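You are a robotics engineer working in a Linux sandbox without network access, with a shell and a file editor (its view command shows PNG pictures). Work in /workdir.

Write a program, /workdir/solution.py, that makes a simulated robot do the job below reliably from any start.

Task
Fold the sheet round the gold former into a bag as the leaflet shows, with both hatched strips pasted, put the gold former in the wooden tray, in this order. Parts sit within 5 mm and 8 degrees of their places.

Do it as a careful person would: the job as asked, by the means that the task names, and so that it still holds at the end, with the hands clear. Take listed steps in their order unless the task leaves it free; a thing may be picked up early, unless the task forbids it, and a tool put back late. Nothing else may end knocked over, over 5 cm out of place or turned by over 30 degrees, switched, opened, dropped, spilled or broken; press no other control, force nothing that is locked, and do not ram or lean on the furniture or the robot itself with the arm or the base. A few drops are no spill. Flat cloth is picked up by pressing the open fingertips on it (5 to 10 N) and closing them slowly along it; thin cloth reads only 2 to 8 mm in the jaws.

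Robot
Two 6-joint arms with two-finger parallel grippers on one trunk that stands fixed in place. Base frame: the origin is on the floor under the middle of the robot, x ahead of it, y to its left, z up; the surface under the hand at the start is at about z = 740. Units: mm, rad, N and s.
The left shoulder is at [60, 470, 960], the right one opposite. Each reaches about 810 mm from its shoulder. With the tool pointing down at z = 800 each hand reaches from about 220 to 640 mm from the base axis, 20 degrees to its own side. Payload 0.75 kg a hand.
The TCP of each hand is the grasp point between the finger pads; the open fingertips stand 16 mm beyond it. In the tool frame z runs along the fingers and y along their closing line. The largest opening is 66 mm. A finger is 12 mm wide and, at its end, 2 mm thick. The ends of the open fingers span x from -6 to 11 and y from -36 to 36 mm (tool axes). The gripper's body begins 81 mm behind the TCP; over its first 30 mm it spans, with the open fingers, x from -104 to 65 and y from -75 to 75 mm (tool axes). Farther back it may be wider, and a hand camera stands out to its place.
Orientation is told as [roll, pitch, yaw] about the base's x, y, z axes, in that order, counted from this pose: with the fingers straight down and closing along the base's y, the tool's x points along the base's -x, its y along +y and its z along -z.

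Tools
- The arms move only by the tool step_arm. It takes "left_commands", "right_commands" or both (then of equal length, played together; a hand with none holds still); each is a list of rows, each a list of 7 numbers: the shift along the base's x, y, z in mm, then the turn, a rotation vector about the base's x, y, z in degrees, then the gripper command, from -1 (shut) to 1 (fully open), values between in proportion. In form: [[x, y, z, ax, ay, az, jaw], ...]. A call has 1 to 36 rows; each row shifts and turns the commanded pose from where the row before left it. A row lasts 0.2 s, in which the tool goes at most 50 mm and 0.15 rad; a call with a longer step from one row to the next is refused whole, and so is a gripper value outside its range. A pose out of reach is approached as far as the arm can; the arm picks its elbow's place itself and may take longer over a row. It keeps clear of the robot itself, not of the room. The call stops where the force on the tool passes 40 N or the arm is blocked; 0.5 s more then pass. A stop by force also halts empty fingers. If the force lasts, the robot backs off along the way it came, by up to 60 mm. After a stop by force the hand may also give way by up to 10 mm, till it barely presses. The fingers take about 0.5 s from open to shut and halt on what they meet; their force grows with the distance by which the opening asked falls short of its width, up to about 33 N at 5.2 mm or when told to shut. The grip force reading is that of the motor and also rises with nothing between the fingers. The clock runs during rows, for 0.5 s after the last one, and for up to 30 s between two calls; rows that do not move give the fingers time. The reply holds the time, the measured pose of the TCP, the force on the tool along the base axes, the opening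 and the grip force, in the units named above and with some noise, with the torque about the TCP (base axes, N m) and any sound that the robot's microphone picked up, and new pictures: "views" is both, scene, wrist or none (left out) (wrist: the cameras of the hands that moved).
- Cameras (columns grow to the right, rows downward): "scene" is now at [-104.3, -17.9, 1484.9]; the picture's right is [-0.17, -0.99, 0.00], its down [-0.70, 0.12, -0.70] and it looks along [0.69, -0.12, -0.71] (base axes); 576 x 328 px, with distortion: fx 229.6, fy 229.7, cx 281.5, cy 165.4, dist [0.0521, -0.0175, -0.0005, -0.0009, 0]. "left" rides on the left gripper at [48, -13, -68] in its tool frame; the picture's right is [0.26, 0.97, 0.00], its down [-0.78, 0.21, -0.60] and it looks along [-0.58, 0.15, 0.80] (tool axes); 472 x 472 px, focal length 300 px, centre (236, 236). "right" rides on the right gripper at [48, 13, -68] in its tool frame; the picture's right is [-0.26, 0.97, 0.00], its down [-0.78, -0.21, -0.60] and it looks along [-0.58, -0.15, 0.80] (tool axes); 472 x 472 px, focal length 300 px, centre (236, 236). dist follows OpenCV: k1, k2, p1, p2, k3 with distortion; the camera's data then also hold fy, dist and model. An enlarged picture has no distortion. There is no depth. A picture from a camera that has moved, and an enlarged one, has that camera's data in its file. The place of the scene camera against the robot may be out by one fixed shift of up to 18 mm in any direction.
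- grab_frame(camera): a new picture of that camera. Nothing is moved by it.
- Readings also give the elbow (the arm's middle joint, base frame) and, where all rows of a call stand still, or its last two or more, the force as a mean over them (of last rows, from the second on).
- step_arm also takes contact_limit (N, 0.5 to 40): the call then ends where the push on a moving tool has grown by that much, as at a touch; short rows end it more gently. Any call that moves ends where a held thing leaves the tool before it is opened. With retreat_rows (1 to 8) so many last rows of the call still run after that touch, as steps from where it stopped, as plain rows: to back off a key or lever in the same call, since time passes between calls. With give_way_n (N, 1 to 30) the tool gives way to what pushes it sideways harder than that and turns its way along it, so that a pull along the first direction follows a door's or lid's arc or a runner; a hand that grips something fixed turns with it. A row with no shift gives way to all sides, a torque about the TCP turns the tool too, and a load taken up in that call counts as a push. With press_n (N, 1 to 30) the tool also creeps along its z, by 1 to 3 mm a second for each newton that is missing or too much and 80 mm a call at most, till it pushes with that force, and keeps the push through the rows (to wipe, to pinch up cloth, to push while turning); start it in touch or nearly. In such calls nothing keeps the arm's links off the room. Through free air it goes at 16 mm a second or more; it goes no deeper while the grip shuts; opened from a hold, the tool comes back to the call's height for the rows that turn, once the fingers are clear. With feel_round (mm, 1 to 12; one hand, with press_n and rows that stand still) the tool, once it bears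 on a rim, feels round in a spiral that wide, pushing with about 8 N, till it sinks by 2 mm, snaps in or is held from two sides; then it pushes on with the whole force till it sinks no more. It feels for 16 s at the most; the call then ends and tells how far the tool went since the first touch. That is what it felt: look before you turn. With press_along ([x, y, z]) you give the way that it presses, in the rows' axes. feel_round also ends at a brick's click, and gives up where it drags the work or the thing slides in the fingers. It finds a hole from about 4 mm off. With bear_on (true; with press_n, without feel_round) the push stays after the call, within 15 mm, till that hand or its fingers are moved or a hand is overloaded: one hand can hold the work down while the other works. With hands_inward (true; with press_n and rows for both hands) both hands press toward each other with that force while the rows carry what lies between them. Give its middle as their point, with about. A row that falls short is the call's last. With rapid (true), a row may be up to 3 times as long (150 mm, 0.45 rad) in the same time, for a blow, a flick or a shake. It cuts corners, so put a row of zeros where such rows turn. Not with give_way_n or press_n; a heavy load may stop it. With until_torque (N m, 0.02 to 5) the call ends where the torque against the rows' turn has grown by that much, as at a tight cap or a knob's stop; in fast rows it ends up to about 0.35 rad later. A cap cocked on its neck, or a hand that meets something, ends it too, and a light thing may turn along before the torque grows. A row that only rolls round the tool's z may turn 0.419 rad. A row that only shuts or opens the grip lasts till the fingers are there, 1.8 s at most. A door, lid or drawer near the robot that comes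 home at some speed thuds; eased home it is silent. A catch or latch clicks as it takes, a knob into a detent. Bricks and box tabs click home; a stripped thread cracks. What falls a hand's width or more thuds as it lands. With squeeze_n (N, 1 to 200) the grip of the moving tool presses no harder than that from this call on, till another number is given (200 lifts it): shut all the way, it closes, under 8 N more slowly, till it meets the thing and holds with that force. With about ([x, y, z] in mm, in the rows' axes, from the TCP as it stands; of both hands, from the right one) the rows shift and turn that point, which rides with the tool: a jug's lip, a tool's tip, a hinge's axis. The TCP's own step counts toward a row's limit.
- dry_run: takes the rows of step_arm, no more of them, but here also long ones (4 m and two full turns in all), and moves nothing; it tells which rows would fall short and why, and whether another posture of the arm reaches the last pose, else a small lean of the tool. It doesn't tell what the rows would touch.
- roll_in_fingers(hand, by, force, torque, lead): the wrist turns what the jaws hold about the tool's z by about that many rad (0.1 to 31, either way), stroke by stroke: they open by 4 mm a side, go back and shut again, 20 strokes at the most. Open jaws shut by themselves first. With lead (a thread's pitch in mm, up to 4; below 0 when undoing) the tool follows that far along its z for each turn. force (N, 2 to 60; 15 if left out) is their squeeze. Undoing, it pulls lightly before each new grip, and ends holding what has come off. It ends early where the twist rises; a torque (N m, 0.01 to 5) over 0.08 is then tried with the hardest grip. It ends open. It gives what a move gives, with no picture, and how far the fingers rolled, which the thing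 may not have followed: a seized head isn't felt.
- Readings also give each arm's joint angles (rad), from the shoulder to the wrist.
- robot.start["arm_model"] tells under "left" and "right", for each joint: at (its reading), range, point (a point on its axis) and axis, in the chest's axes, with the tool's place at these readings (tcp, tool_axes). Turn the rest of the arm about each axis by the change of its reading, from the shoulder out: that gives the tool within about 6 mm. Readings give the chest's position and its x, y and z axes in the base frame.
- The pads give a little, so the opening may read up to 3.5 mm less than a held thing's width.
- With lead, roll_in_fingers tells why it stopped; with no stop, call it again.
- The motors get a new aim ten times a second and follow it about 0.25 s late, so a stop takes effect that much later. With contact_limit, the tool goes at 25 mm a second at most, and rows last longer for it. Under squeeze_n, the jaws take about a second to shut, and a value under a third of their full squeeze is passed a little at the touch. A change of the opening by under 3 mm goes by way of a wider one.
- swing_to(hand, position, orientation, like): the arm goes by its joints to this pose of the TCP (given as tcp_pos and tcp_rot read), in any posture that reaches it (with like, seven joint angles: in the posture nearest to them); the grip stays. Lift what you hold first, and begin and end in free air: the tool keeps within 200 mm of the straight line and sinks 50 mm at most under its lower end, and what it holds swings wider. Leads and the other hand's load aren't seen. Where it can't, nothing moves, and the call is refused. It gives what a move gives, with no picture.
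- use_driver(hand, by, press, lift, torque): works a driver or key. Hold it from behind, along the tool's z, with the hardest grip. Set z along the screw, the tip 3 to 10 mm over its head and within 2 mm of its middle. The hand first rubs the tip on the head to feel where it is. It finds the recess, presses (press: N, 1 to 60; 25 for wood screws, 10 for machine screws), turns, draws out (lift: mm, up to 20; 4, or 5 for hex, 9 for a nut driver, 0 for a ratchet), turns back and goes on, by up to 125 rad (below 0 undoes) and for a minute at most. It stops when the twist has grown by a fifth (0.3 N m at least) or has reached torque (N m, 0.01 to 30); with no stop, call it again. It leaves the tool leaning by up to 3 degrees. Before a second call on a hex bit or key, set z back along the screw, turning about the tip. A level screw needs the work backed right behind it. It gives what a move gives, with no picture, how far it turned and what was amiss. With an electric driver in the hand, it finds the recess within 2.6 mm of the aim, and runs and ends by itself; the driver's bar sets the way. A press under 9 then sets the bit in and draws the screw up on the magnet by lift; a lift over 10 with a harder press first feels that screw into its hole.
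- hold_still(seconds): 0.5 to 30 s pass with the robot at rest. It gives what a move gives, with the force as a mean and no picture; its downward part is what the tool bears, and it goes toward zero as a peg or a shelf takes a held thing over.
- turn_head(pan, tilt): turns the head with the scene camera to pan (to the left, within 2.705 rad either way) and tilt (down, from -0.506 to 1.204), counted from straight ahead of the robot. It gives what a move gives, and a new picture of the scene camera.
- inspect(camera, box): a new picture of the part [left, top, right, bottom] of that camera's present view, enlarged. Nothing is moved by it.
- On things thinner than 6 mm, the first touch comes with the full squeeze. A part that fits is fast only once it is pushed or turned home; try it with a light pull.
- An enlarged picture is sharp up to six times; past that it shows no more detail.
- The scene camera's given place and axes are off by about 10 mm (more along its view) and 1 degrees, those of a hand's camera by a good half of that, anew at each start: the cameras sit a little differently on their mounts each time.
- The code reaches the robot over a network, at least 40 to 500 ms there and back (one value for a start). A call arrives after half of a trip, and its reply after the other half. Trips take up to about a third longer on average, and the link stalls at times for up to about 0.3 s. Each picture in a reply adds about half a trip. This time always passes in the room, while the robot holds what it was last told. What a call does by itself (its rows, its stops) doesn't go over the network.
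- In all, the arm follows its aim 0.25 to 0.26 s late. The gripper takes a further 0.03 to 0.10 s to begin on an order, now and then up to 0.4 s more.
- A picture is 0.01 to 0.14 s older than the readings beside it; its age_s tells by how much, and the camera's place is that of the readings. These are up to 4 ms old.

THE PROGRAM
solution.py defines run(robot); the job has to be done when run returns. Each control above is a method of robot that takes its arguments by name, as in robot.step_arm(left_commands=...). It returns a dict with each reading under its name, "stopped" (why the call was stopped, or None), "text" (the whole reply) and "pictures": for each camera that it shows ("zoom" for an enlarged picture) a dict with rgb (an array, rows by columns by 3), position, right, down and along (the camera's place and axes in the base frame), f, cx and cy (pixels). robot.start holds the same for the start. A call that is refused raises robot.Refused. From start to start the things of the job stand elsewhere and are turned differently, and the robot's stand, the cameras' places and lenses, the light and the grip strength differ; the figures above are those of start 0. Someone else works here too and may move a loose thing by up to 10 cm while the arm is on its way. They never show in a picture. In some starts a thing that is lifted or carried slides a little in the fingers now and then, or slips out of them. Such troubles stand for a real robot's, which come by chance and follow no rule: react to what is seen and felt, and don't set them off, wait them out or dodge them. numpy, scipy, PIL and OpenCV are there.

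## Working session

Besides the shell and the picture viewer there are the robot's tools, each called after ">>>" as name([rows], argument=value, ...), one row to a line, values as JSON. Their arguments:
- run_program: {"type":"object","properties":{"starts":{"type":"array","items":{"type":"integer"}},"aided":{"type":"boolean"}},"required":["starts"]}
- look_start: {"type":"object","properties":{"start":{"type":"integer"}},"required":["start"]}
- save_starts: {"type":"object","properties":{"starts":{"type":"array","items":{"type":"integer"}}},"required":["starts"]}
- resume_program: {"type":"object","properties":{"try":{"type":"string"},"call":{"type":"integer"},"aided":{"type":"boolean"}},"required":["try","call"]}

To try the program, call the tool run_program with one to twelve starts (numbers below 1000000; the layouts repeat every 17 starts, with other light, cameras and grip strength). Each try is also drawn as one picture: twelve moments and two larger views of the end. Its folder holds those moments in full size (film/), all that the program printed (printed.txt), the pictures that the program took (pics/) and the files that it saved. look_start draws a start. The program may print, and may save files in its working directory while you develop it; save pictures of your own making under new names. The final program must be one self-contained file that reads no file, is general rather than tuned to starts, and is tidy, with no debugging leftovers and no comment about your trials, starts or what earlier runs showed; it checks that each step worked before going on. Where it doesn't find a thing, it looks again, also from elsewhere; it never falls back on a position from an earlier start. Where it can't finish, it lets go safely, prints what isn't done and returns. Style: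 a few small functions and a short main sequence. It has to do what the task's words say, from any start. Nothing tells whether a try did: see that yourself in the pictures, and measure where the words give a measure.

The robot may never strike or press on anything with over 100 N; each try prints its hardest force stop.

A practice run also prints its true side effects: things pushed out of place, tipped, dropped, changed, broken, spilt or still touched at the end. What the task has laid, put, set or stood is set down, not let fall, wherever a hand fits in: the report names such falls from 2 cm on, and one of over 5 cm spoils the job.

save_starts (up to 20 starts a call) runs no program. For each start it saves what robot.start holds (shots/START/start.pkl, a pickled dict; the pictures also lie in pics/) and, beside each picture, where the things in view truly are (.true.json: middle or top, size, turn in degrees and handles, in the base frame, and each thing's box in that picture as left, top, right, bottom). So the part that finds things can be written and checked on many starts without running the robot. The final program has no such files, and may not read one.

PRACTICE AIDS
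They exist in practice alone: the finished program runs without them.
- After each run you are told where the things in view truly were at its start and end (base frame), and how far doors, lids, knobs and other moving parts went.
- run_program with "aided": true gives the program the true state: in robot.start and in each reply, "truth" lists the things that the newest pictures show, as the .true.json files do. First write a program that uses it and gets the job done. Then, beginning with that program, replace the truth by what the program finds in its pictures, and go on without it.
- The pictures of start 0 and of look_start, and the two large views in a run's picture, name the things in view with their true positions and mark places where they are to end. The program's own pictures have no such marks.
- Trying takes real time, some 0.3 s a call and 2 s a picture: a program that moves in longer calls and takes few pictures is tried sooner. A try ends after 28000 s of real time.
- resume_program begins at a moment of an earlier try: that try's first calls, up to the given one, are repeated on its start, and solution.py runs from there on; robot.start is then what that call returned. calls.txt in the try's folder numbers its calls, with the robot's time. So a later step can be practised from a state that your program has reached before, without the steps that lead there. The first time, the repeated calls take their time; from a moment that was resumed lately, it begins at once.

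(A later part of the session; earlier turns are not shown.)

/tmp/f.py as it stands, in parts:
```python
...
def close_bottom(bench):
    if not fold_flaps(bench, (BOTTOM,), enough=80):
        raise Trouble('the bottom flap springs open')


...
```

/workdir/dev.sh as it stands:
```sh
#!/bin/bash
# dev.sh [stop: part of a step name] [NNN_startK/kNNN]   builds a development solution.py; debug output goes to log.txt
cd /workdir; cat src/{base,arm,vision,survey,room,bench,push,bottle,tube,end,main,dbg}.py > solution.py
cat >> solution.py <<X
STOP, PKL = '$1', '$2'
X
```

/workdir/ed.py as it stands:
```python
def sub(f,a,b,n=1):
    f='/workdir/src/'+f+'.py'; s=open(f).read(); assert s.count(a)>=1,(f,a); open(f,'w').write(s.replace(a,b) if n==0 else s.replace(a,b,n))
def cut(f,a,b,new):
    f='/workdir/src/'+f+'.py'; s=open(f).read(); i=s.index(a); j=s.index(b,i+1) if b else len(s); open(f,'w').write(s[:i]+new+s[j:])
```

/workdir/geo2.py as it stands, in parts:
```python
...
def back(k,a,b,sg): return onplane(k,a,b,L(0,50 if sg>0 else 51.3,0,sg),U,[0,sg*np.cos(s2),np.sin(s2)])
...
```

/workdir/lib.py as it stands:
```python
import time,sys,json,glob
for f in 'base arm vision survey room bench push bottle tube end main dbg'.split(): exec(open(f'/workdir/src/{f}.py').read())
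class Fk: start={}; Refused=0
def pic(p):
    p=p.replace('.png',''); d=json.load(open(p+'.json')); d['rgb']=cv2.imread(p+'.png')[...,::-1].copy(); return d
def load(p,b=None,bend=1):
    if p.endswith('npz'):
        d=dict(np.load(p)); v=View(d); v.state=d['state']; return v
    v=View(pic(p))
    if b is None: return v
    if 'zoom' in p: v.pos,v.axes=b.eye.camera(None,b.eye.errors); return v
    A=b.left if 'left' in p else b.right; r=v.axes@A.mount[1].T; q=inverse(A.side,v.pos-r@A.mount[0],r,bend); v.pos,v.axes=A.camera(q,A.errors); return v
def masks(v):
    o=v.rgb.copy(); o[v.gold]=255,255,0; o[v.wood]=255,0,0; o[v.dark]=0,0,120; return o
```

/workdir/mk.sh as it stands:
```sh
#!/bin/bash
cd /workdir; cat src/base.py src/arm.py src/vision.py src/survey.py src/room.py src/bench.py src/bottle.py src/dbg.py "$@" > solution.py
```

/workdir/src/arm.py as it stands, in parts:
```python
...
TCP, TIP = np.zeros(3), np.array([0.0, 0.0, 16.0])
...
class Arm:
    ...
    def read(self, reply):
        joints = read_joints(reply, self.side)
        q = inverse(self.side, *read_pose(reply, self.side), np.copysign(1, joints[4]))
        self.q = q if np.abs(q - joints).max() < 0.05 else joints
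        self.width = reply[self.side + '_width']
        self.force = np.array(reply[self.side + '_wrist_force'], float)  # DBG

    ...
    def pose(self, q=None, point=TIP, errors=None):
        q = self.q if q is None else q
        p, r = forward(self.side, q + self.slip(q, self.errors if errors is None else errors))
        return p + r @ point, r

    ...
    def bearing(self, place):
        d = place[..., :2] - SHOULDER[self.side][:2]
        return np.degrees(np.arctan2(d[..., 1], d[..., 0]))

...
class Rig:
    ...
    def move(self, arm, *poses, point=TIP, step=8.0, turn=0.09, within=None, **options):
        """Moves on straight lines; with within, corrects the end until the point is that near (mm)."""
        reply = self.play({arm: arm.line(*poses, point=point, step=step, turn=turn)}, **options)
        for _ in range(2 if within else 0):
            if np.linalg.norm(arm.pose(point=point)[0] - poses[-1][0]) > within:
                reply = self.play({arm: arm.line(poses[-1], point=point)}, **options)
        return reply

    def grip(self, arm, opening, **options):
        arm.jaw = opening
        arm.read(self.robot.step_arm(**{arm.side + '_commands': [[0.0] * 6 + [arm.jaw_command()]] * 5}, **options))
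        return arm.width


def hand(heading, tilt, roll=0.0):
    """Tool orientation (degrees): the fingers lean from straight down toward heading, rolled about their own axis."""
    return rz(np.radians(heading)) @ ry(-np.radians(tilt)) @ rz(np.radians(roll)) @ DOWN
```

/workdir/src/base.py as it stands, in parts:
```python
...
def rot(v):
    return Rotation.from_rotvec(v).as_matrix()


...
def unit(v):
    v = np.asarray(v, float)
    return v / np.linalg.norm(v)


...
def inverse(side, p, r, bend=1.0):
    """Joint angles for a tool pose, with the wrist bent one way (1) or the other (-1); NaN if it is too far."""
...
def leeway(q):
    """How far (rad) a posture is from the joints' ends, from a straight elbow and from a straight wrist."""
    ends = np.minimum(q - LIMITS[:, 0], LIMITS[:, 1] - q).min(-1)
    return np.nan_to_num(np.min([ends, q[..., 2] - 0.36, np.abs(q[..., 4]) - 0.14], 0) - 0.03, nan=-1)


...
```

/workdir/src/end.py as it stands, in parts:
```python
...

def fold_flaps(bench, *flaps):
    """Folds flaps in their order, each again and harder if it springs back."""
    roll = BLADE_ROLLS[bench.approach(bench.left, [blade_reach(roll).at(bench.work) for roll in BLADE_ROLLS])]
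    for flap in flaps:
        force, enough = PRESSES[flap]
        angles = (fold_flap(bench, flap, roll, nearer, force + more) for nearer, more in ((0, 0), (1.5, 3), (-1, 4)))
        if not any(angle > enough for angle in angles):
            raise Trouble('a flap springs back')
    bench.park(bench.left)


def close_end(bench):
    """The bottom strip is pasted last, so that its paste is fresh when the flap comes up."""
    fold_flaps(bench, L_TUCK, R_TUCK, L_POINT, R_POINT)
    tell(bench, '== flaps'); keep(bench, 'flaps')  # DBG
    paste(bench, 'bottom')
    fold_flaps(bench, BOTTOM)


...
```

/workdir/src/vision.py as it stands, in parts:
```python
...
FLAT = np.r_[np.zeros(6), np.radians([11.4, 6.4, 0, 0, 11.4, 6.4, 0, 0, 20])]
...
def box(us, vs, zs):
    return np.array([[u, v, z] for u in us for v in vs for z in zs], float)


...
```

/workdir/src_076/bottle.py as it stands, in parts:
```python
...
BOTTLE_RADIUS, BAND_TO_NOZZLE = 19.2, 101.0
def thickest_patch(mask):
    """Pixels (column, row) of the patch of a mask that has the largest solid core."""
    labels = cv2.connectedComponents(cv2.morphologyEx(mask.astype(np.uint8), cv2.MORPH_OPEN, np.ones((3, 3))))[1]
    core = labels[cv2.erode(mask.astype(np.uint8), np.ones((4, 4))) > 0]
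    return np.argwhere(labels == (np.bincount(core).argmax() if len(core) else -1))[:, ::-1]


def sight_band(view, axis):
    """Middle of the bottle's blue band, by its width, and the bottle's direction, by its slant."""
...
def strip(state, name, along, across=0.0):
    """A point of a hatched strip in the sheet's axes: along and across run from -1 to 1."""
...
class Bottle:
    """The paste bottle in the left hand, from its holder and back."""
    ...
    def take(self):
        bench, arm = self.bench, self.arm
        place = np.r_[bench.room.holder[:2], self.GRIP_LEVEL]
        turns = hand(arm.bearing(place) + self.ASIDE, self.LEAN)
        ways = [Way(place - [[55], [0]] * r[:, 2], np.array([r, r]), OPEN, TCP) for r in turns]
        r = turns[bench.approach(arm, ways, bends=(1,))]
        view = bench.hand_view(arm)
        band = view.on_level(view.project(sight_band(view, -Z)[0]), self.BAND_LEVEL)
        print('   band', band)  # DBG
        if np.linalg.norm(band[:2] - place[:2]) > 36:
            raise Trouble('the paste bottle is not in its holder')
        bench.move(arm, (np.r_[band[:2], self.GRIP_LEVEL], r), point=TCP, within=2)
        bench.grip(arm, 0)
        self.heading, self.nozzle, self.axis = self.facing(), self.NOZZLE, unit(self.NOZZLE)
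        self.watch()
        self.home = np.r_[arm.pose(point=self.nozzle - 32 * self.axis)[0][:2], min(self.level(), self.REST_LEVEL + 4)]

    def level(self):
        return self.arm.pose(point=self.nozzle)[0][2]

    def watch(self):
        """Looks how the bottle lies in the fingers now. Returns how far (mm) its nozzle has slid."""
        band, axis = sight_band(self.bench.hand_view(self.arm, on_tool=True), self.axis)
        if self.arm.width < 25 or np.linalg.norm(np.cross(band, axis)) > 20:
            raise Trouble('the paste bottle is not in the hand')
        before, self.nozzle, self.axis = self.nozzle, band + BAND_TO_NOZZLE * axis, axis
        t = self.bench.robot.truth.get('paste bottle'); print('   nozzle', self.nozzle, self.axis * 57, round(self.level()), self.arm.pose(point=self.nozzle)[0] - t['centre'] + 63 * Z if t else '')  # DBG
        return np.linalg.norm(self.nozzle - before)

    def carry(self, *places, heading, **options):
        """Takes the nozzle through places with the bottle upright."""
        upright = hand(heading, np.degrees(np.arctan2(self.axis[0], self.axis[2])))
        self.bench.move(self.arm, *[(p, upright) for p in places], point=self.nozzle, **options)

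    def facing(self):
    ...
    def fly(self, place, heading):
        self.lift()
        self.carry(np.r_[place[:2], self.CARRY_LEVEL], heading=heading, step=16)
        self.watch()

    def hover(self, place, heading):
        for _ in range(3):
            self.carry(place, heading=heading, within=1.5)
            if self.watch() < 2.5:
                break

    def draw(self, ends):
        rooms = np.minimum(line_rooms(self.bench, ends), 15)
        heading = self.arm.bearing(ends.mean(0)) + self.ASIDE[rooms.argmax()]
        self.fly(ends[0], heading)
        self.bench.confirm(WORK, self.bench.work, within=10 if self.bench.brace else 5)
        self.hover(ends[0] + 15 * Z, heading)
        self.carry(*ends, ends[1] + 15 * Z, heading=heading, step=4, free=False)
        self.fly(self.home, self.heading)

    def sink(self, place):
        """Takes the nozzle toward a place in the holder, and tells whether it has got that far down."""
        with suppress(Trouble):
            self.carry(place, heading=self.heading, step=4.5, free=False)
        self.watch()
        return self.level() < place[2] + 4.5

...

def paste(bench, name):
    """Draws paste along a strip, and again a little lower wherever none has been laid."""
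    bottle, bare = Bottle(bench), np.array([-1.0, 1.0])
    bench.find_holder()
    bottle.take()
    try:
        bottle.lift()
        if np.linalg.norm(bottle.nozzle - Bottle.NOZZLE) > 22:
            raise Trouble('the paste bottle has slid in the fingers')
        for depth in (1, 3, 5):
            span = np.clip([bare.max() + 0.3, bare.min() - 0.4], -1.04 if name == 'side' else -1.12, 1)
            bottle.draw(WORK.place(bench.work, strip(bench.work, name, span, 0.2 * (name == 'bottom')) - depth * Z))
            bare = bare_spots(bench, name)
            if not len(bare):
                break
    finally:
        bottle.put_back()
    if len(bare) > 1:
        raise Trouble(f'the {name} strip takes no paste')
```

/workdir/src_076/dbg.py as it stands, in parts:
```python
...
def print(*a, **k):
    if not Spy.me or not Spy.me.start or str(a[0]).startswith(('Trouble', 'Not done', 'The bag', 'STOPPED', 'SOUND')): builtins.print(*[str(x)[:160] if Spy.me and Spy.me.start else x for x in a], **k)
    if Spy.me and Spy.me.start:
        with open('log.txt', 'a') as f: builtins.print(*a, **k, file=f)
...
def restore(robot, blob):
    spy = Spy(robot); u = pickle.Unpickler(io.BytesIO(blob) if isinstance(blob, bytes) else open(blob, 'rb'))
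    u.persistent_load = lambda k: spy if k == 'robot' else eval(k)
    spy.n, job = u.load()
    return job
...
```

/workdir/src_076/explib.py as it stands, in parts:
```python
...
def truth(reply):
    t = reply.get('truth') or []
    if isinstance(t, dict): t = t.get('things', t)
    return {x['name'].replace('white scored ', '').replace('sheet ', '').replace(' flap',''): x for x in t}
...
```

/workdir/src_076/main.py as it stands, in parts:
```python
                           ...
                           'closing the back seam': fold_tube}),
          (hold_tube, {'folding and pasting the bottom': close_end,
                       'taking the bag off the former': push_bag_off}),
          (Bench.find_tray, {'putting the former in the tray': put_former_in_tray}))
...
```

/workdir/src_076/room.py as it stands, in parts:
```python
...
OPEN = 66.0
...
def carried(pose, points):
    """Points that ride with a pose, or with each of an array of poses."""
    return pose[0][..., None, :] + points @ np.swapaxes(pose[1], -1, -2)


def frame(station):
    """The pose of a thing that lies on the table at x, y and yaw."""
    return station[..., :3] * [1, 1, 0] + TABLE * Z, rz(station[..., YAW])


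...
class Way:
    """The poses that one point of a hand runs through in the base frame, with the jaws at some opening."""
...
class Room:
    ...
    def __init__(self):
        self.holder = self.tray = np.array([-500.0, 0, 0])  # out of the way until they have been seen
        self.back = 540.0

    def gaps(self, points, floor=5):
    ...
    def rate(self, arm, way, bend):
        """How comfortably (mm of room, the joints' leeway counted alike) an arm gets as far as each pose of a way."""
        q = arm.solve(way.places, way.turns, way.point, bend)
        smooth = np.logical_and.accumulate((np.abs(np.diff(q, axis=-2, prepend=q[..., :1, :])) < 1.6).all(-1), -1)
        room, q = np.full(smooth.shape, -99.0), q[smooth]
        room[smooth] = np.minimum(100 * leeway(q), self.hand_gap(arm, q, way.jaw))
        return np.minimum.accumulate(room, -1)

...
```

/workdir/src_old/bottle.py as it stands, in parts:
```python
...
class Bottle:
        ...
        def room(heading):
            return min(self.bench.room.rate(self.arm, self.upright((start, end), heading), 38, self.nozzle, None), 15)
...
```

```bash
cd /workdir && cat > t.py <<'E'
exec(open('lib.py').read())
import re,os
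rows=[]
for run in sorted(glob.glob('runs/06[1259]_*')+glob.glob('runs/07[0126]_*')):
    ks=sorted(glob.glob(run+'/k*.pkl'))
    if len(ks)<4 or not os.path.exists(run+'/log.txt'): continue
    L=[l for l in open(run+'/log.txt') if l.startswith(('   nozzle','   band','   back'))]
    if not L: continue
    try: b=restore(Fk,ks[3])
    except Exception as e: print(run,e); continue
    views=[]
    for p in sorted(glob.glob(run+'/pics/*_left.png')):
        v=load(p)
        if len(thickest_patch(v.blue))>700: views.append(p)
    if len(views)!=len(L): print(run,len(views),len(L)); continue
    out=''
    for p,l in zip(views,L):
        v=load(p,b)
        if 'band' in l: axis=-Z; first=True; continue
        if 'back' in l: print(run[5:],out); out=''; continue
        if not first: axis=v.axes@ca
        c,axis=sight_band(v,axis); ca=axis@v.axes
        d=np.array(re.findall(r'\[([^\]]*)\]',l)[-1].split(),float); true=c+101*axis-d+63*Z
        if first:
            H=np.r_[np.round((true[:2]-30)/50)*50+30,821]; r=v.axes@b.left.mount[1].T; h=unit(np.r_[r[:2,2],0]); F=np.c_[h,np.cross(Z,h),Z]; bias=c+38*axis-true; first=False
            out+=f'take {((true-H)@F)[:2]} |'
        elif true[2]<845: out+=f' {(true-H)@F}b{((c+38*axis-true-bias)@F)[:2]}'
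E
python t.py 2>&1 | sed 's/  */ /g; s/\[ /[/g' | cut -c1-260
```

```text
runs/061_start21 16 18
061_start28 take [0.6 -0.2] | [322.5 -259. 18.5]b[1.6 3.4] [0.5 0. 10.4]b[-0.2 -0.2]
061_start28 take [0.5 1.2] | [162.7 -123.3 5.3]b[0.7 1.8] [1.4 1.3 12.4]b[0. -0.1]
runs/061_start33 18 20
runs/062_start18 15 16
runs/062_start20 14 16
runs/062_start22 15 16
runs/062_start23 28 31
runs/062_start24 18 20
runs/062_start34 15 16
runs/065_start25 14 16
runs/065_start26 15 16
runs/065_start27 14 16
065_start29 take [0.6 0.5] | [65.1 -166.9 21.2]b[-3.8 -1.6] [0.8 -1.1 11.4]b[-0.2 0. ]
065_start29 take [-0.2 -1. ] | [142.3 -193.1 6. ]b[-5.5 -3.3] [0.4 -1.1 12.1]b[-0.7 -0.4]
065_start31 take [0.4 1.5] | [96.6 -137. 21.3]b[2.1 -0.5] [-1.6 -0.4 10.8]b[0.5 0.8]
065_start31 take [0. -1.2] | [206.4 -163.6 8.9]b[1.4 2.2] [-2.6 -2. 12.7]b[1.3 1.1]
runs/065_start32 17 18
runs/076_start106 40 42
runs/076_start109 30 31
runs/076_start111 26 28
runs/076_start113 30 32
```

```bash
cd /workdir && python - <<'E'
s=open('t.py').read()
s=s.replace("""        if len(thickest_patch(v.blue))>700: views.append(p)
""","""        if len(thickest_patch(v.blue))>700 and int(p.split('/')[-1][:3])>45: views.append(p)
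    def num(p): return int(p.split('/')[-1][:3])
    views=[p for p in views if any(0<abs(num(p)-num(o))<7 for o in views)]
""").replace("elif true[2]<845","elif true[2]<845 and np.linalg.norm(true-H)<40").replace("len(views),len(L)); continue","len(views),len(L),[num(p) for p in views]); continue")
open('t.py','w').write(s)
E
python t.py 2>&1 | sed 's/  */ /g; s/\[ /[/g' | cut -c1-260
```

```text
runs/061_start21 16 18 [82, 87, 91, 96, 103, 108, 110, 113, 115, 248, 252, 255, 259, 263, 269, 271]
061_start28 take [0.6 -0.2] | [0.5 0. 10.4]b[-0.2 -0.2]
061_start28 take [0.5 1.2] | [1.4 1.3 12.4]b[0. -0.1]
runs/061_start33 18 20 [114, 118, 121, 126, 132, 135, 137, 258, 261, 264, 267, 272, 275, 277, 279, 281, 283, 285]
runs/062_start18 15 16 [95, 98, 102, 107, 113, 118, 120, 124, 248, 253, 256, 260, 264, 268, 270]
runs/062_start20 14 16 [91, 95, 98, 104, 110, 113, 115, 238, 241, 244, 248, 252, 257, 259]
runs/062_start22 15 16 [92, 97, 101, 106, 113, 118, 120, 252, 255, 258, 263, 268, 271, 273, 277]
runs/062_start23 28 31 [76, 80, 84, 88, 95, 99, 101, 104, 124, 129, 133, 138, 144, 150, 152, 298, 303, 306, 310, 314, 316, 392, 397, 400, 403, 407, 410, 412]
runs/062_start24 18 20 [93, 97, 100, 104, 110, 115, 117, 249, 254, 257, 260, 265, 270, 272, 274, 276, 278, 280]
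runs/062_start34 15 16 [80, 84, 88, 91, 97, 102, 104, 221, 225, 228, 231, 236, 239, 241, 245]
runs/065_start25 14 16 [83, 87, 90, 96, 102, 105, 108, 230, 233, 236, 239, 244, 247, 249]
runs/065_start26 15 16 [78, 82, 86, 90, 97, 100, 102, 107, 242, 245, 249, 252, 256, 259, 262]
runs/065_start27 14 16 [97, 103, 107, 111, 117, 120, 122, 247, 250, 253, 256, 261, 264, 266]
065_start29 take [0.6 0.5] | [0.8 -1.1 11.4]b[-0.2 0. ]
065_start29 take [-0.2 -1. ] | [0.4 -1.1 12.1]b[-0.7 -0.4]
065_start31 take [0.4 1.5] | [-1.6 -0.4 10.8]b[0.5 0.8]
065_start31 take [0. -1.2] | [-2.6 -2. 12.7]b[1.3 1.1]
runs/065_start32 17 18 [92, 98, 102, 106, 112, 115, 118, 239, 242, 246, 249, 253, 256, 258, 261, 263, 267]
runs/076_start106 40 42 [85, 89, 92, 94, 98, 103, 105, 107, 111, 113, 115, 117, 120, 257, 261, 263, 266, 269, 272, 274, 276, 279, 281, 283, 286, 288, 290, 292, 294, 296, 298, 300, 302, 304, 306, 308, 311, 313, 315, 317]
runs/076_start109 30 31 [93, 99, 101, 104, 107, 112, 114, 116, 119, 121, 123, 125, 127, 130, 132, 134, 137, 253, 257, 259, 261, 265, 268, 271, 273, 275, 277, 279, 281, 283]
runs/076_start111 26 28 [78, 82, 85, 87, 90, 95, 98, 100, 102, 104, 106, 108, 111, 239, 242, 244, 246, 251, 255, 257, 259, 261, 263, 265, 267, 269]
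runs/076_start113 30 32 [90, 95, 97, 100, 105, 110, 113, 115, 118, 120, 122, 124, 127, 129, 131, 133, 135, 294, 297, 300, 302, 306, 309, 311, 313, 317, 319, 322, 324, 326]
```

```bash
cd /workdir && cat > bt.py <<'E'
exec(open('lib.py').read())
import re,os
def num(p): return int(p.split('/')[-1][:3])
for run in sorted(sum([glob.glob('runs/'+a+'*') for a in sys.argv[1:]],[])):
    ks=sorted(glob.glob(run+'/k*.pkl'))
    if len(ks)<4 or not os.path.exists(run+'/log.txt'): continue
    L=[l for l in open(run+'/log.txt') if l.startswith(('   nozzle','   back'))]
    if not L: continue
    b=restore(Fk,ks[3]); groups=[]
    for p in sorted(glob.glob(run+'/pics/*_left.png')):
        if num(p)>45 and len(thickest_patch(load(p).blue))>1500:
            if not groups or num(p)-num(groups[-1][-1])>12: groups.append([])
            groups[-1].append(p)
    groups=[g for g in groups if len(g)>4]
    segs=[s.strip('\n').split('\n') for s in re.split(r'   back.*\n',''.join(L)) if s]
    for g,seg in zip(groups,segs):
        if len(g)-len(seg) not in (0,1): print(run,len(g),len(seg)); continue
        out='';first=True;axis=-Z
        for p,l in zip(g,seg):
            v=load(p,b)
            if not first: axis=v.axes@ca
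            c,axis=sight_band(v,axis); ca=axis@v.axes
            d=np.array(re.findall(r'\[([^\]]*)\]',l)[-1].split(),float); true=c+101*axis-d+63*Z
            if first:
                H=np.r_[np.round((true[:2]-30)/50)*50+30,821]; r=v.axes@b.left.mount[1].T; h=unit(np.r_[r[:2,2],0]); F=np.c_[h,np.cross(Z,h),Z]; bias=c+38*axis-true; first=False
                out+=f'take {((true-H)@F)[:2]} ax{(axis@F)[:2]*57}|'
            elif true[2]<845 and np.linalg.norm(true-H)<40: out+=f' {(true-H)@F}b{((c+38*axis-true-bias)@F)[:2]}'
        print(run[5:],out)
E
python bt.py 061 062 065 076 2>&1 | sed 's/  */ /g; s/\[ /[/g' | cut -c1-330
```

```text
061_start21 take [0.4 1.5] ax[-1. -0.1]| [2.9 4.4 18. ]b[-0.3 0.2] [0.5 5. 17.4]b[0.6 0.4] [0.2 1.5 11. ]b[0.2 0.5]
061_start21 take [0.5 2.3] ax[-2.2 -1.9]| [-1.4 2. 12.2]b[0.6 -0. ]
061_start28 take [0.6 -0.2] ax[-0.6 -0.4]| [0.5 0. 10.4]b[-0.2 -0.2]
061_start28 take [0.5 1.2] ax[-0.4 -0.4]| [1.4 1.3 12.4]b[0. -0.1]
061_start33 take [1.8 1.2] ax[-1.5 0.2]| [1.7 1.1 12.2]b[-0.5 0.2]
061_start33 take [-0.3 2.3] ax[-1.9 -0.1]| [3.7 4. 18.2]b[0. 0.6] [1.4 4.8 18.4]b[0.5 -0.1] [3.6 1.4 18.1]b[0. 0.6] [3.2 6.4 17.9]b[0.2 -0.1] [0.5 1.9 10.1]b[0.1 -0.6]
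062_start18 take [-0.9 1. ] ax[-1.8 -0. ]| [-0.6 0.8 11.1]b[-1. 0.2]
062_start18 take [-0.1 1.7] ax[-1.5 -0.3]| [-1.8 1. 10.1]b[-1.3 -0.1]
062_start20 take [-0.2 -0.4] ax[-1.9 -0.7]| [-0.3 -0.2 10.3]b[-0.9 -0.5]
062_start20 take [0.8 0.6] ax[-1.6 -0.8]| [-0.3 -0.5 10.2]b[0.3 0.7]
062_start22 take [0.1 0.5] ax[-1.9 -0.4]| [-2.3 -0.1 11.1]b[0.3 0.3]
062_start22 take [0.1 2. ] ax[-1.7 -0.1]| [-0.6 2.8 11.9]b[0.2 0.2]
runs/062_start23 7 13
062_start23 take [-0.3 1.7] ax[-1.8 -0.6]|
runs/062_start23 5 6
062_start24 take [-0.3 -0.7] ax[-1.8 0.1]| [-0.2 0.8 12. ]b[-0.6 -0.5]
062_start24 take [0.9 0.5] ax[-2.2 -1.1]| [2.8 3.6 18.8]b[-0.1 -0.1] [2. 5.9 18.7]b[-0.3 -1. ] [2.3 2.2 18.8]b[0.4 -0.4] [3.1 6.4 18.7]b[-0.3 -0.3] [-0.8 1.5 12.1]b[0.2 -1.1]
062_start34 take [0.1 0.9] ax[-0.9 0.2]| [-1. 0.7 10.9]b[0.4 -0.1]
062_start34 take [1.1 -0. ] ax[-0.9 -0.1]| [0.6 0.8 10.8]b[-0.4 -0.4]
065_start25 take [-0.5 -0.1] ax[-1.7 -0.4]| [-0.3 -0.3 11.2]b[-0.3 0.7]
065_start25 take [0.5 0.5] ax[-2.5 -0.3]| [-2.7 0.5 10.1]b[0.1 0. ]
065_start26 take [0.4 -0.3] ax[-3.7 -0.8]| [-3.3 -0.4 9.7]b[1. 0.5]
065_start26 take [-0.8 0.4] ax[-3.9 -0.7]| [-1. 0.7 10.1]b[-1.5 -0.8]
065_start27 take [0.3 0.4] ax[-3. 0.]| [-1.2 1.3 10.8]b[-0.4 -0.6]
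065_start27 take [0.3 1.8] ax[-3.2 -1.3]| [-1.7 1.9 11.1]b[-0.6 -0.3]
065_start29 take [0.6 0.5] ax[-1.3 0. ]| [0.8 -1.1 11.4]b[-0.2 0. ]
065_start29 take [-0.2 -1. ] ax[-1.3 -0.1]| [0.4 -1.1 12.1]b[-0.7 -0.4]
065_start31 take [0.4 1.5] ax[-2.8 -0.2]| [-1.6 -0.4 10.8]b[0.5 0.8]
065_start31 take [0. -1.2] ax[-2.3 -0.6]| [-2.6 -2. 12.7]b[1.3 1.1]
065_start32 take [-0.4 1.8] ax[-0.9 -0.4]| [1. 1.9 10.9]b[-0.8 -0.2]
065_start32 take [1. 1.7] ax[-0.5 -0. ]| [1.4 2.7 17.5]b[0.9 0.6] [0.4 3.2 17.9]b[0.7 -0.2] [0.9 1.5 11.5]b[0.6 0.5]
076_start106 take [0.3 0.9] ax[-1.5 0.5]| [-0.2 1.8 10.9]b[-0.2 -0.7] [-0.3 0.3 3.3]b[0.2 0.5]
076_start106 take [0.9 1.3] ax[-1.6 -0.6]| [1.6 4.2 17.7]b[1.4 -0.6] [1.3 2.8 18.1]b[1.1 -0.5] [0.9 3.3 18. ]b[2.3 -0.6] [1.5 5.8 17.8]b[2.3 -0.2] [0.5 2.4 18.1]b[1.9 -0.4] [2.8 6.7 18.2]b[2.4 -1.2] [-1. 6.9 18.2]b[2.1 -1.2] [-0.2 0.4 12.5]b[1.8 -1.1] [-0.9 1.1 3.1]b[2.6 -1.1]
076_start109 take [1.4 0.6] ax[-2.1 -0. ]| [0.3 1.2 14.5]b[-0.8 -0.7] [1.9 1.1 12.5]b[-0.1 0.2] [-0.4 0. 23.4]b[-0.8 0.7] [0.3 1. 13.3]b[-0.8 0.1] [-1. -0.9 4.7]b[-0.2 -0.2]
076_start109 take [-0.3 -2.3] ax[-1.7 0. ]| [-1. -1.5 12.6]b[-0.4 -0.1] [-1.5 -1.1 2.4]b[-0.3 -0.1]
076_start111 take [-0. 0.3] ax[-1.7 -0.4]| [0.5 1.2 9.7]b[-0.1 0.2] [-1.2 0.9 0.7]b[0.2 -0.1]
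076_start111 take [-0.4 -0.6] ax[-1.7 -0.4]| [-1.1 -1.3 12.7]b[0.5 -0.6] [-0.9 -1. 3. ]b[0.4 -0.1]
076_start113 take [1. 0.9] ax[-1.3 -0.4]| [3.7 3.4 18.4]b[0.1 -1.1] [1.3 3.9 18.1]b[0.5 -0.5] [0.7 1.6 12.1]b[0.6 -0.7] [-0.7 0.4 2.5]b[0.5 -1.1]
076_start113 take [0.6 -0.1] ax[-1.5 -0.5]| [-0.2 2.1 12.8]b[-0.4 -0.8] [-1. 1.3 3.1]b[-0.1 -0.2]
```

```bash
cd /workdir && cat sim.py; cat > t.py <<'E'
exec(open('lib.py').read())
np.set_printoptions(precision=2)
b=restore(Fk,sorted(glob.glob('runs/076_start111/k*.pkl'))[3]); A=b.left; A.errors=A.errors*0
for aside in Bottle.ASIDE:
  for z in (835,765):
    p=np.array([516.,-28,z]); r=hand(A.bearing(np.array([500,-40,0]))+aside,30); q=inverse('left',p-r@Bottle.NOZZLE,r); print(aside,z,q,leeway(q))
E
python t.py; grep -c . runs/077_start209/calls.txt
```

```text
# kinematic dry run of the whole job with stubbed senses: sim.py seeds...
import time,sys,json,glob
for f in 'base arm vision survey room bench push bottle tube end main dbg'.split(): exec(compile(''.join(l if '# DBG' not in l else '\n' for l in open(f'src/{f}.py')),f'src/{f}.py','exec'))
src=open('plan1.py').read(); exec(src[src.index('def layout'):src.index('def sim(')])
print=builtins.print
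class Fk: start={}; Refused=KeyError
b0=restore(Fk(),'runs/059_start28/k009.pkl')
def one(s):
    rng=np.random.default_rng(s); b=setup(s%17,rng); log=[]; n=rng.normal
    b.room.holder=np.r_[b.room.holder[:2]+n(size=2)*3,0]; b.room.tray+=n(size=3)*[3,3,.01]; b.work[:3]+=n(size=3)*[3,3,.01]
    rig=b.rig=Rig.__new__(Rig); rig.left,rig.right=b.arms; b.move,b.grip=rig.move,None; worst=[99,'']; calls=[0]
    for a,a0 in zip(b.arms,b0.arms): a.mount=a0.mount; a.width=66; a.force=np.zeros(3); a.push=np.zeros(3)
    def play(paths,**k):
        calls[0]+=max(map(len,paths.values()))+6
        for a,p in paths.items():
            g=b.room.hand_gap(a,np.array(p),max(a.jaw,a.width if a.jaw==0 and a.held else 0)).min()
            if g<worst[0] and not (a is b.left and any(f.name in('take','put_back','fly') for f in traceback.extract_stack())): worst[:]=g,a.side+':'+'/'.join(f.name for f in traceback.extract_stack()[2:-1])
            a.q=a.aim=p[-1]
        d=cdist(*[carried(a.pose(point=TCP),hand_points(a.jaw)) for a in b.arms]).min()
        if d<12: log.append(f'HANDS{d:.0f}')
    def grip(a,o): a.jaw=o; a.held=o==0; a.width=o or 28; return a.width
    def setp(a,q): a.q=a.aim=q
    for a in b.arms: a.held=False
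    rig.play=play; b.grip=grip; rig.set_posture=setp
    b.robot=type('R',(),{'hold_still':lambda *a,**k:None,'Refused':KeyError})()
    def fw(): b.work[:3]+=n(size=3)*[2.5,2.5,.025]; return type('F',(),{'model':WORK})
    b.find_work=fw; b.brace=None; b.confirm_tray=b.find_tray=b.find_holder=lambda:None; b.confirm=lambda *a,**k:None; b.hand_view=lambda *a,**k:type("V",(),{"gold":np.ones(3,bool),"wood":np.ones(3,bool)})
    b.search=lambda *a,**k:type('F',(),{'state':b.work[:3].copy()})
    G=globals(); G['sight_band']=lambda v,ax:(np.r_[b.room.holder[:2],857],ax) if ax[2]==-1 else (Bottle.NOZZLE-101*unit(Bottle.NOZZLE),unit(Bottle.NOZZLE))
    G['paint']=lambda *a:np.ones(3)
    G['bare_spots']=lambda *a:[]; m=iter([83,83,-77]); G['find_mouth']=lambda *a:next(m)
    G['look_at_end']=lambda *a:type('F',(),{'scan':lambda k,v:v[-1],'share':1})
    sh=G.setdefault('shove0',shove)
    def sh2(bench,push,count): log.append('p'); sh(bench,push,count)
    G['shove']=sh2
    try:
        for prepare,steps in STAGES[1:]:
            if prepare is not Bench.find_tray: prepare(b)
            log.append(str((b.work[:3]*[1,1,57.3]).round().astype(int)))
            for f in steps.values(): f(b)
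            let_go(b)
        res='ok'
    except Trouble as e: res='FAIL '+str(e)+' '+'/'.join(f.name for f in traceback.extract_tb(e.__traceback__)[1:])
    print(s,s%17,res,''.join(log),f'gap {worst[0]:.0f} {worst[1] if worst[0]<3 else ""} {calls[0]/5:.0f}s',flush=True)
for s in map(int,sys.argv[1:]): one(s)
-40 835 [0.72  nan  nan  nan  nan  nan] -1.0
-40 765 [0.72  nan  nan  nan  nan  nan] -1.0
-20 835 [ 0.77  1.    0.5   0.23  1.17 -0.48] 0.1141578349857745
-20 765 [ 0.77  1.02  0.7   0.26  0.96 -0.54] 0.1736843202575449
-60 835 [0.69  nan  nan  nan  nan  nan] -1.0
-60 765 [0.69  nan  nan  nan  nan  nan] -1.0
-5 835 [ 0.81  0.93  0.63  0.08  1.06 -0.16] 0.2435392855844564
-5 765 [ 0.81  0.97  0.79  0.09  0.87 -0.18] 0.21997120474290324
194
```

```bash
cd /workdir && cat ed.py && cat > t.py <<'E'
from ed import *
s=open('src/bottle.py').read()
a=s.index("    def sink(self, place):"); b=s.index("def paste(bench, name):")
s=s[:a]+'''    def lower(self, seat):
        """Takes the bottle down at a seat, in stages that end just past the holder's rim and the ring in there.

        What the arm misses by at one stage is made up for at the next. Tells whether the bottle went all the way.
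        """
        high, lead = self.standing()[2] - seat[2], np.zeros(3)
        self.carry(seat + (min(high + 16, 52) if high > 14 else 15) * Z, heading=self.heading, free=False)
        for z in [z for z in (38, 25, 13.5, 6.5, 1) if z < high + (12 if high > 14 else 0)]:
            with suppress(Trouble):
                self.carry(seat + z * Z + lead, heading=self.heading, step=4.5, free=False)
            self.watch()
            miss = self.standing() - seat - z * Z
            print('    stage', z, miss, lead, seat - self.home)  # DBG
            if miss[2] > (6 if z > 20 else 2.4):
                return z + miss[2] < 6
            lead -= 0.7 * miss * (z > 20)
        return True

    def put_back(self):
        """Lowers the bottle into its holder. Each place where it sticks makes others likelier to be the middle."""
        bench, arm = self.bench, self.arm
        self.watch()
        if np.linalg.norm((self.standing() - self.home)[:2]) > 15:
            self.fly(self.home, self.heading)
        self.hover(self.home + 62 * Z, self.heading)
        seats = self.home + box(np.linspace(-6, 6, 25), np.linspace(-6, 6, 25), (0,))
        odds = np.exp(-((seats - self.home) ** 2).sum(1) / 10)
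        for _ in range(12):
            if self.lower(seats[(goes_in(seats, seats) @ odds).argmax()]):
                break
            odds *= 1 - goes_in([self.standing()], seats)[0]
        bench.grip(arm, OPEN)
        print('   back', bench.robot.grab_frame(camera='left') and bench.robot.truth.get('paste bottle'))  # DBG
        p, r = arm.pose()
        bench.move(arm, (p + 70 * Z - 20 * r[:, 2], r), step=14)


def goes_in(places, middles):
    """The chance that the bottle, at each of some places, goes into a holder at each of some middles."""
    return np.interp(cdist(np.array(places)[:, :2], middles[:, :2]), (1.5, 3.5), (0.85, 0))


def upright(heading, axis):
    """The hand's orientation in which a bottle that lies along this axis of the tool hangs straight down."""
    return hand(heading, np.degrees(np.arctan2(axis[0], axis[2])))


def line_rooms(bench, ends, nozzle=Bottle.NOZZLE, axis=Bottle.NOZZLE):
    """The room for bringing the nozzle down, drawing it between two ends and lifting it, for each heading."""
    bearing, above = bench.left.bearing(ends.mean(-2, keepdims=True)), ends * [1, 1, 0] + Bottle.CARRY_LEVEL * Z
    places = np.concatenate([above[..., :1, :], ends, above[..., 1:, :]], -2)
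    ways = [Way(places, upright(bearing + aside, axis), 2 * BOTTLE_RADIUS, nozzle) for aside in Bottle.ASIDE]
    return np.array([bench.room.rate(bench.left, way, 1)[..., -1] for way in ways])


def paste_room(bench, name, stations):
    """Some room is kept in hand for the way in which the bottle will come to lie in the fingers."""
    return line_rooms(bench, carried(frame(stations), strip(FLAT, name, (-1, 1)))).max(0) - 8


'''+s[b:]
open('src/bottle.py','w').write(s)
sub('bottle','''        self.home = np.r_[arm.pose(point=self.nozzle - 32 * self.axis)[0][:2], min(self.level(), self.REST_LEVEL + 4)]

    def level(self):
        return self.arm.pose(point=self.nozzle)[0][2]
''','''        if np.linalg.norm((self.standing() - bench.room.seat)[:2]) > 9:
            bench.room.seat = self.standing()
        self.home = bench.room.seat

    def standing(self):
        """Where the bottle's shoulder is, seen from above, and the level of its nozzle."""
        shoulder, nozzle = carried(self.arm.pose(point=TCP), np.array([self.nozzle - 32 * self.axis, self.nozzle]))
        return np.r_[shoulder[:2], nozzle[2]]
''')
sub('bottle','round(self.level())','self.standing()')
sub('bottle','''        upright = hand(heading, np.degrees(np.arctan2(self.axis[0], self.axis[2])))
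        self.bench.move(self.arm, *[(p, upright) for p in places], point=self.nozzle, **options)
''','''        self.bench.move(self.arm, *[(p, upright(heading, self.axis)) for p in places], point=self.nozzle, **options)
''')
sub('bottle','line_rooms(self.bench, ends), 15)','line_rooms(self.bench, ends, self.nozzle, self.axis), 22)')
sub('room','''        self.holder = self.tray = np.array([-500.0, 0, 0])  # out of the way until they have been seen
''','''        self.holder = self.tray = np.array([-500.0, 0, 0])  # out of the way until they have been seen
        self.seat = self.holder  # where the left hand has found the bottle in the holder
''')
sub('end','''    """Folds flaps in their order, each again and harder if it springs back."""''','''    """Folds those of some flaps that still stand open, in their order, each again and harder if it springs back."""''')
sub('end',"def fold_flaps(bench, *flaps):","def fold_flaps(bench, flaps):")
sub('end',"        if not any(angle > enough for angle in angles):","        if np.degrees(bench.work[flap]) <= enough and not any(angle > enough for angle in angles):")
E
python t.py; grep -n -A8 'def close_end' src/end.py; git diff --no-index --stat src_076 src | tail -12; grep -n -B3 -A3 "back'" src_076/bottle.py
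```

```text
def sub(f,a,b,n=1):
    f='/workdir/src/'+f+'.py'; s=open(f).read(); assert s.count(a)>=1,(f,a); open(f,'w').write(s.replace(a,b) if n==0 else s.replace(a,b,n))
def cut(f,a,b,new):
    f='/workdir/src/'+f+'.py'; s=open(f).read(); i=s.index(a); j=s.index(b,i+1) if b else len(s); open(f,'w').write(s[:i]+new+s[j:])
129:def close_end(bench):
130-    """The bottom strip is pasted last, so that its paste is fresh when the flap comes up."""
131-    fold_flaps(bench, L_TUCK, R_TUCK, L_POINT, R_POINT)
132-    tell(bench, '== flaps'); keep(bench, 'flaps')  # DBG
133-    paste(bench, 'bottom')
134-    fold_flaps(bench, BOTTOM)
135-
136-
137-def drive_mouth(bench, start, end, v):
153-        bench.grip(arm, OPEN)
154-        p, r = arm.pose()
155-        bench.move(arm, (p + 70 * Z - 20 * r[:, 2], r), step=14)
156:        print('   back', bench.robot.grab_frame(camera='left') and bench.robot.truth.get('paste bottle'))  # DBG
157-
158-
159-def line_rooms(bench, ends):bash: git: command not found
```

```bash
cd /workdir && cat > t.py <<'E'
from ed import *
cut('bottle','    def lower(self, seat):','    def put_back(self):','''    def lower(self, seat):
        """Takes the bottle down to a seat, in stages that end just past the holder's rim and past the ring in there.

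        What the arm misses by above the rim is made up for. Tells whether the bottle went all the way.
        """
        lead = np.zeros(3)
        self.carry(seat + 44 * Z, heading=self.heading, free=False)
        for height, slack in ((34, 7), (24, 7), (13.5, 2.4), (6.5, 2.4), (1, 5)):
            with suppress(Trouble):
                self.carry(seat + height * Z + lead, heading=self.heading, step=4.5, free=False)
            self.watch()
            miss = self.standing() - seat - height * Z
            print('    stage', height, miss, lead, seat - self.home)  # DBG
            if miss[2] > slack:
                return False
            lead -= 0.7 * miss * (height > 20)
        return True

''')
sub('bottle','''        print('   back', bench.robot.grab_frame(camera='left') and bench.robot.truth.get('paste bottle'))  # DBG
        p, r = arm.pose()
        bench.move(arm, (p + 70 * Z - 20 * r[:, 2], r), step=14)
''','''        p, r = arm.pose()
        bench.move(arm, (p + 70 * Z - 20 * r[:, 2], r), step=14)
        print('   back', bench.robot.grab_frame(camera='left') and bench.robot.truth.get('paste bottle'))  # DBG
''')
sub('bottle',"self.arm.pose(point=self.nozzle)[0] - t['centre'] + 63 * Z if t","t['centre'] if t")
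cut('end','def close_end(bench):','def drive_mouth','''def close_bottom(bench):
    """The bottom strip is pasted only now, so that its paste is fresh when the flap comes up."""
    paste(bench, 'bottom')
    fold_flaps(bench, [BOTTOM])


''')
sub('main',"""{'folding and pasting the bottom': close_end,
""","""{'folding tucks and points': partial(fold_flaps, flaps=[L_TUCK, R_TUCK, L_POINT, R_POINT]),
                       'pasting and closing the bottom': close_bottom,
""")
s=open('sim.py').read()
s=s.replace('''    G=globals(); G['sight_band']=lambda v,ax:(np.r_[b.room.holder[:2],857],ax) if ax[2]==-1 else (Bottle.NOZZLE-101*unit(Bottle.NOZZLE),unit(Bottle.NOZZLE))
''','''    ax1=rot(n(size=3)*[.01,.04,.01])@unit(Bottle.NOZZLE); c1=Bottle.NOZZLE-101*unit(Bottle.NOZZLE)+n(size=3)*[3,1,3]; b.room.seat=np.zeros(3)
    G=globals(); G['sight_band']=lambda v,ax:(np.r_[b.room.holder[:2],857],ax) if ax[2]==-1 else (c1,ax1)
''').replace('''{"gold":np.ones(3,bool),''','''{"on_level":lambda p,z:p,"project":lambda p:p,"gold":np.ones(3,bool),''').replace('''    G['look_at_end']=lambda *a:type('F',(),{'scan':lambda k,v:v[-1],'share':1})''','''    G['Fit']=type('F',(),{'__init__':lambda *a:None,'refine':lambda s,*a:s,'scan':lambda s,k,v:v[-1],'share':1})''')
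open('sim.py','w').write(s)
E
python t.py; nproc; (for k in 0 1 2 3; do python sim.py $(seq $((340+k)) 4 373) > sim$k.txt 2>&1 & done; wait); sort sim?.txt | cut -c1-150
```

```text
2
340 0 ok p[353 153   5]HANDS9pp[373 101 -81][373 101 -81] gap -7 left:paste/lift/carry/move 462s
341 1 ok pp[368 132 -10]HANDS9pp[416 124 -82]HANDS9HANDS6HANDS6HANDS11[416 124 -82] gap -7 left:paste/lift/carry/move 501s
342 2 ok p[ 459   13 -197]HANDS9pp[379 -10 -95][379 -10 -95] gap -7 left:paste/lift/carry/move 465s
343 3 ok pp[ 377   76 -160]HANDS9pp[376  42 -95][376  42 -95] gap -7 left:paste/lift/carry/move 487s
344 4 ok pp[337 178   3]HANDS9pppppp[371 136 -66]HANDS12HANDS12[371 136 -66] gap -7 left:paste/lift/carry/move 567s
345 5 ok pp[382  74 -14]HANDS9pp[456  83 -89][456  83 -89] gap -7 left:paste/lift/carry/move 496s
346 6 ok pp[332 158  -5]HANDS9pp[421 168 -93][421 168 -93] gap -7 left:paste/lift/carry/move 504s
347 7 ok pp[401 120  -7]HANDS9pp[422  89 -77][422  89 -77] gap -7 left:paste/lift/carry/move 483s
348 8 ok p[ 409  149 -190]HANDS9pp[ 372  114 -103]HANDS9HANDS6HANDS6HANDS11[ 372  114 -103] gap -7 left:paste/lift/carry/move 466s
349 9 ok p[ 348   32 -166]HANDS9ppp[385   8 -72][385   8 -72] gap -7 left:paste/lift/carry/move 481s
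350 10 ok pp[ 474   88 -196]HANDS9ppp[440 103 -75][440 103 -75] gap -7 left:paste/lift/carry/move 509s
351 11 ok p[327 163  11]HANDS9ppppp[ 349  131 -103]HANDS9HANDS6HANDS6HANDS11[ 349  131 -103] gap -7 left:paste/lift/carry/move 538s
352 12 ok pp[ 395   63 -195]HANDS9ppp[373  29 -86][373  29 -86] gap -7 left:paste/lift/carry/move 501s
353 13 ok ppp[ 364  220 -191]HANDS9ppp[412 199 -95][412 199 -95] gap -7 left:paste/lift/carry/move 546s
354 14 ok p[416 126 165]HANDS9pp[ 365   97 -101]HANDS11HANDS11[ 365   97 -101] gap -7 left:paste/lift/carry/move 469s
355 15 ok pp[400  91  17]HANDS9pp[452  73 -74][452  73 -74] gap -7 left:paste/lift/carry/move 499s
356 16 ok pppp[334 146 174]HANDS9ppp[ 365  106 -104]HANDS9HANDS6HANDS6HANDS11[ 365  106 -104] gap -7 left:paste/lift/carry/move 557s
357 0 ok p[358 155   4]HANDS9pp[380 108 -76][380 108 -76] gap -7 left:paste/lift/carry/move 466s
358 1 ok ppp[365 156   5]HANDS9pp[383 113 -69][383 113 -69] gap -7 left:paste/lift/carry/move 503s
359 2 ok p[ 475   20 -193]HANDS9ppp[385  -5 -94][385  -5 -94] gap -7 left:paste/lift/carry/move 485s
360 3 ok ppp[ 356  137 -167]HANDS9ppp[387  29 -92][387  29 -92] gap -7 left:paste/lift/carry/move 521s
361 4 ok [345 170  -6]HANDS9pppp[407 142 -77]HANDS9HANDS6HANDS6HANDS11[407 142 -77] gap -7 left:paste/lift/carry/move 494s
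362 5 ok p[335 159  12]HANDS9pp[359  91 -80][359  91 -80] gap -7 left:paste/lift/carry/move 476s
363 6 ok p[337 159  -4]HANDS9pp[410 146 -93][410 146 -93] gap -7 left:paste/lift/carry/move 483s
364 7 ok pp[398 109  -8]HANDS9pp[437  91 -80][437  91 -80] gap -7 left:paste/lift/carry/move 491s
365 8 ok pp[ 393  156 -190]HANDS9pppp[ 385  110 -105]HANDS9HANDS6HANDS6HANDS11[ 385  110 -105] gap -7 left:paste/lift/carry/move 520s
366 9 ok p[ 357   23 -190]HANDS9ppp[373  11 -73][373  11 -73] gap -7 left:paste/lift/carry/move 486s
367 10 ok pp[ 364   97 -167]HANDS9pp[358  59 -95][358  59 -95] gap -7 left:paste/lift/carry/move 479s
368 11 ok p[336 172  11]HANDS9ppppp[ 358  128 -107]HANDS11HANDS11[ 358  128 -107] gap -7 left:paste/lift/carry/move 537s
369 12 ok pp[ 375   75 -194]HANDS9pp[337  17 -98][337  17 -98] gap -7 left:paste/lift/carry/move 481s
370 13 ok pp[ 361  200 -187]HANDS9pp[422 199 -94][422 199 -94] gap -7 left:paste/lift/carry/move 499s
371 14 ok p[414 131 164]HANDS9pp[359  91 -95][359  91 -95] gap -7 left:paste/lift/carry/move 460s
372 15 ok pp[350 138  12]HANDS9pp[365  75 -88][365  75 -88] gap -7 left:paste/lift/carry/move 487s
373 16 ok pppp[383 158  -6]HANDS9pp[392 121 -74][392 121 -74] gap -7 left:paste/lift/carry/move 529s
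```

```bash
cd /workdir && sed -i "s/in('take','put_back','fly')/in('take','put_back','fly','lift')/; s/if d<12: log/if d<5: log/" sim.py && ./dev.sh 'taking the bag'
```

```text
(no output)
```

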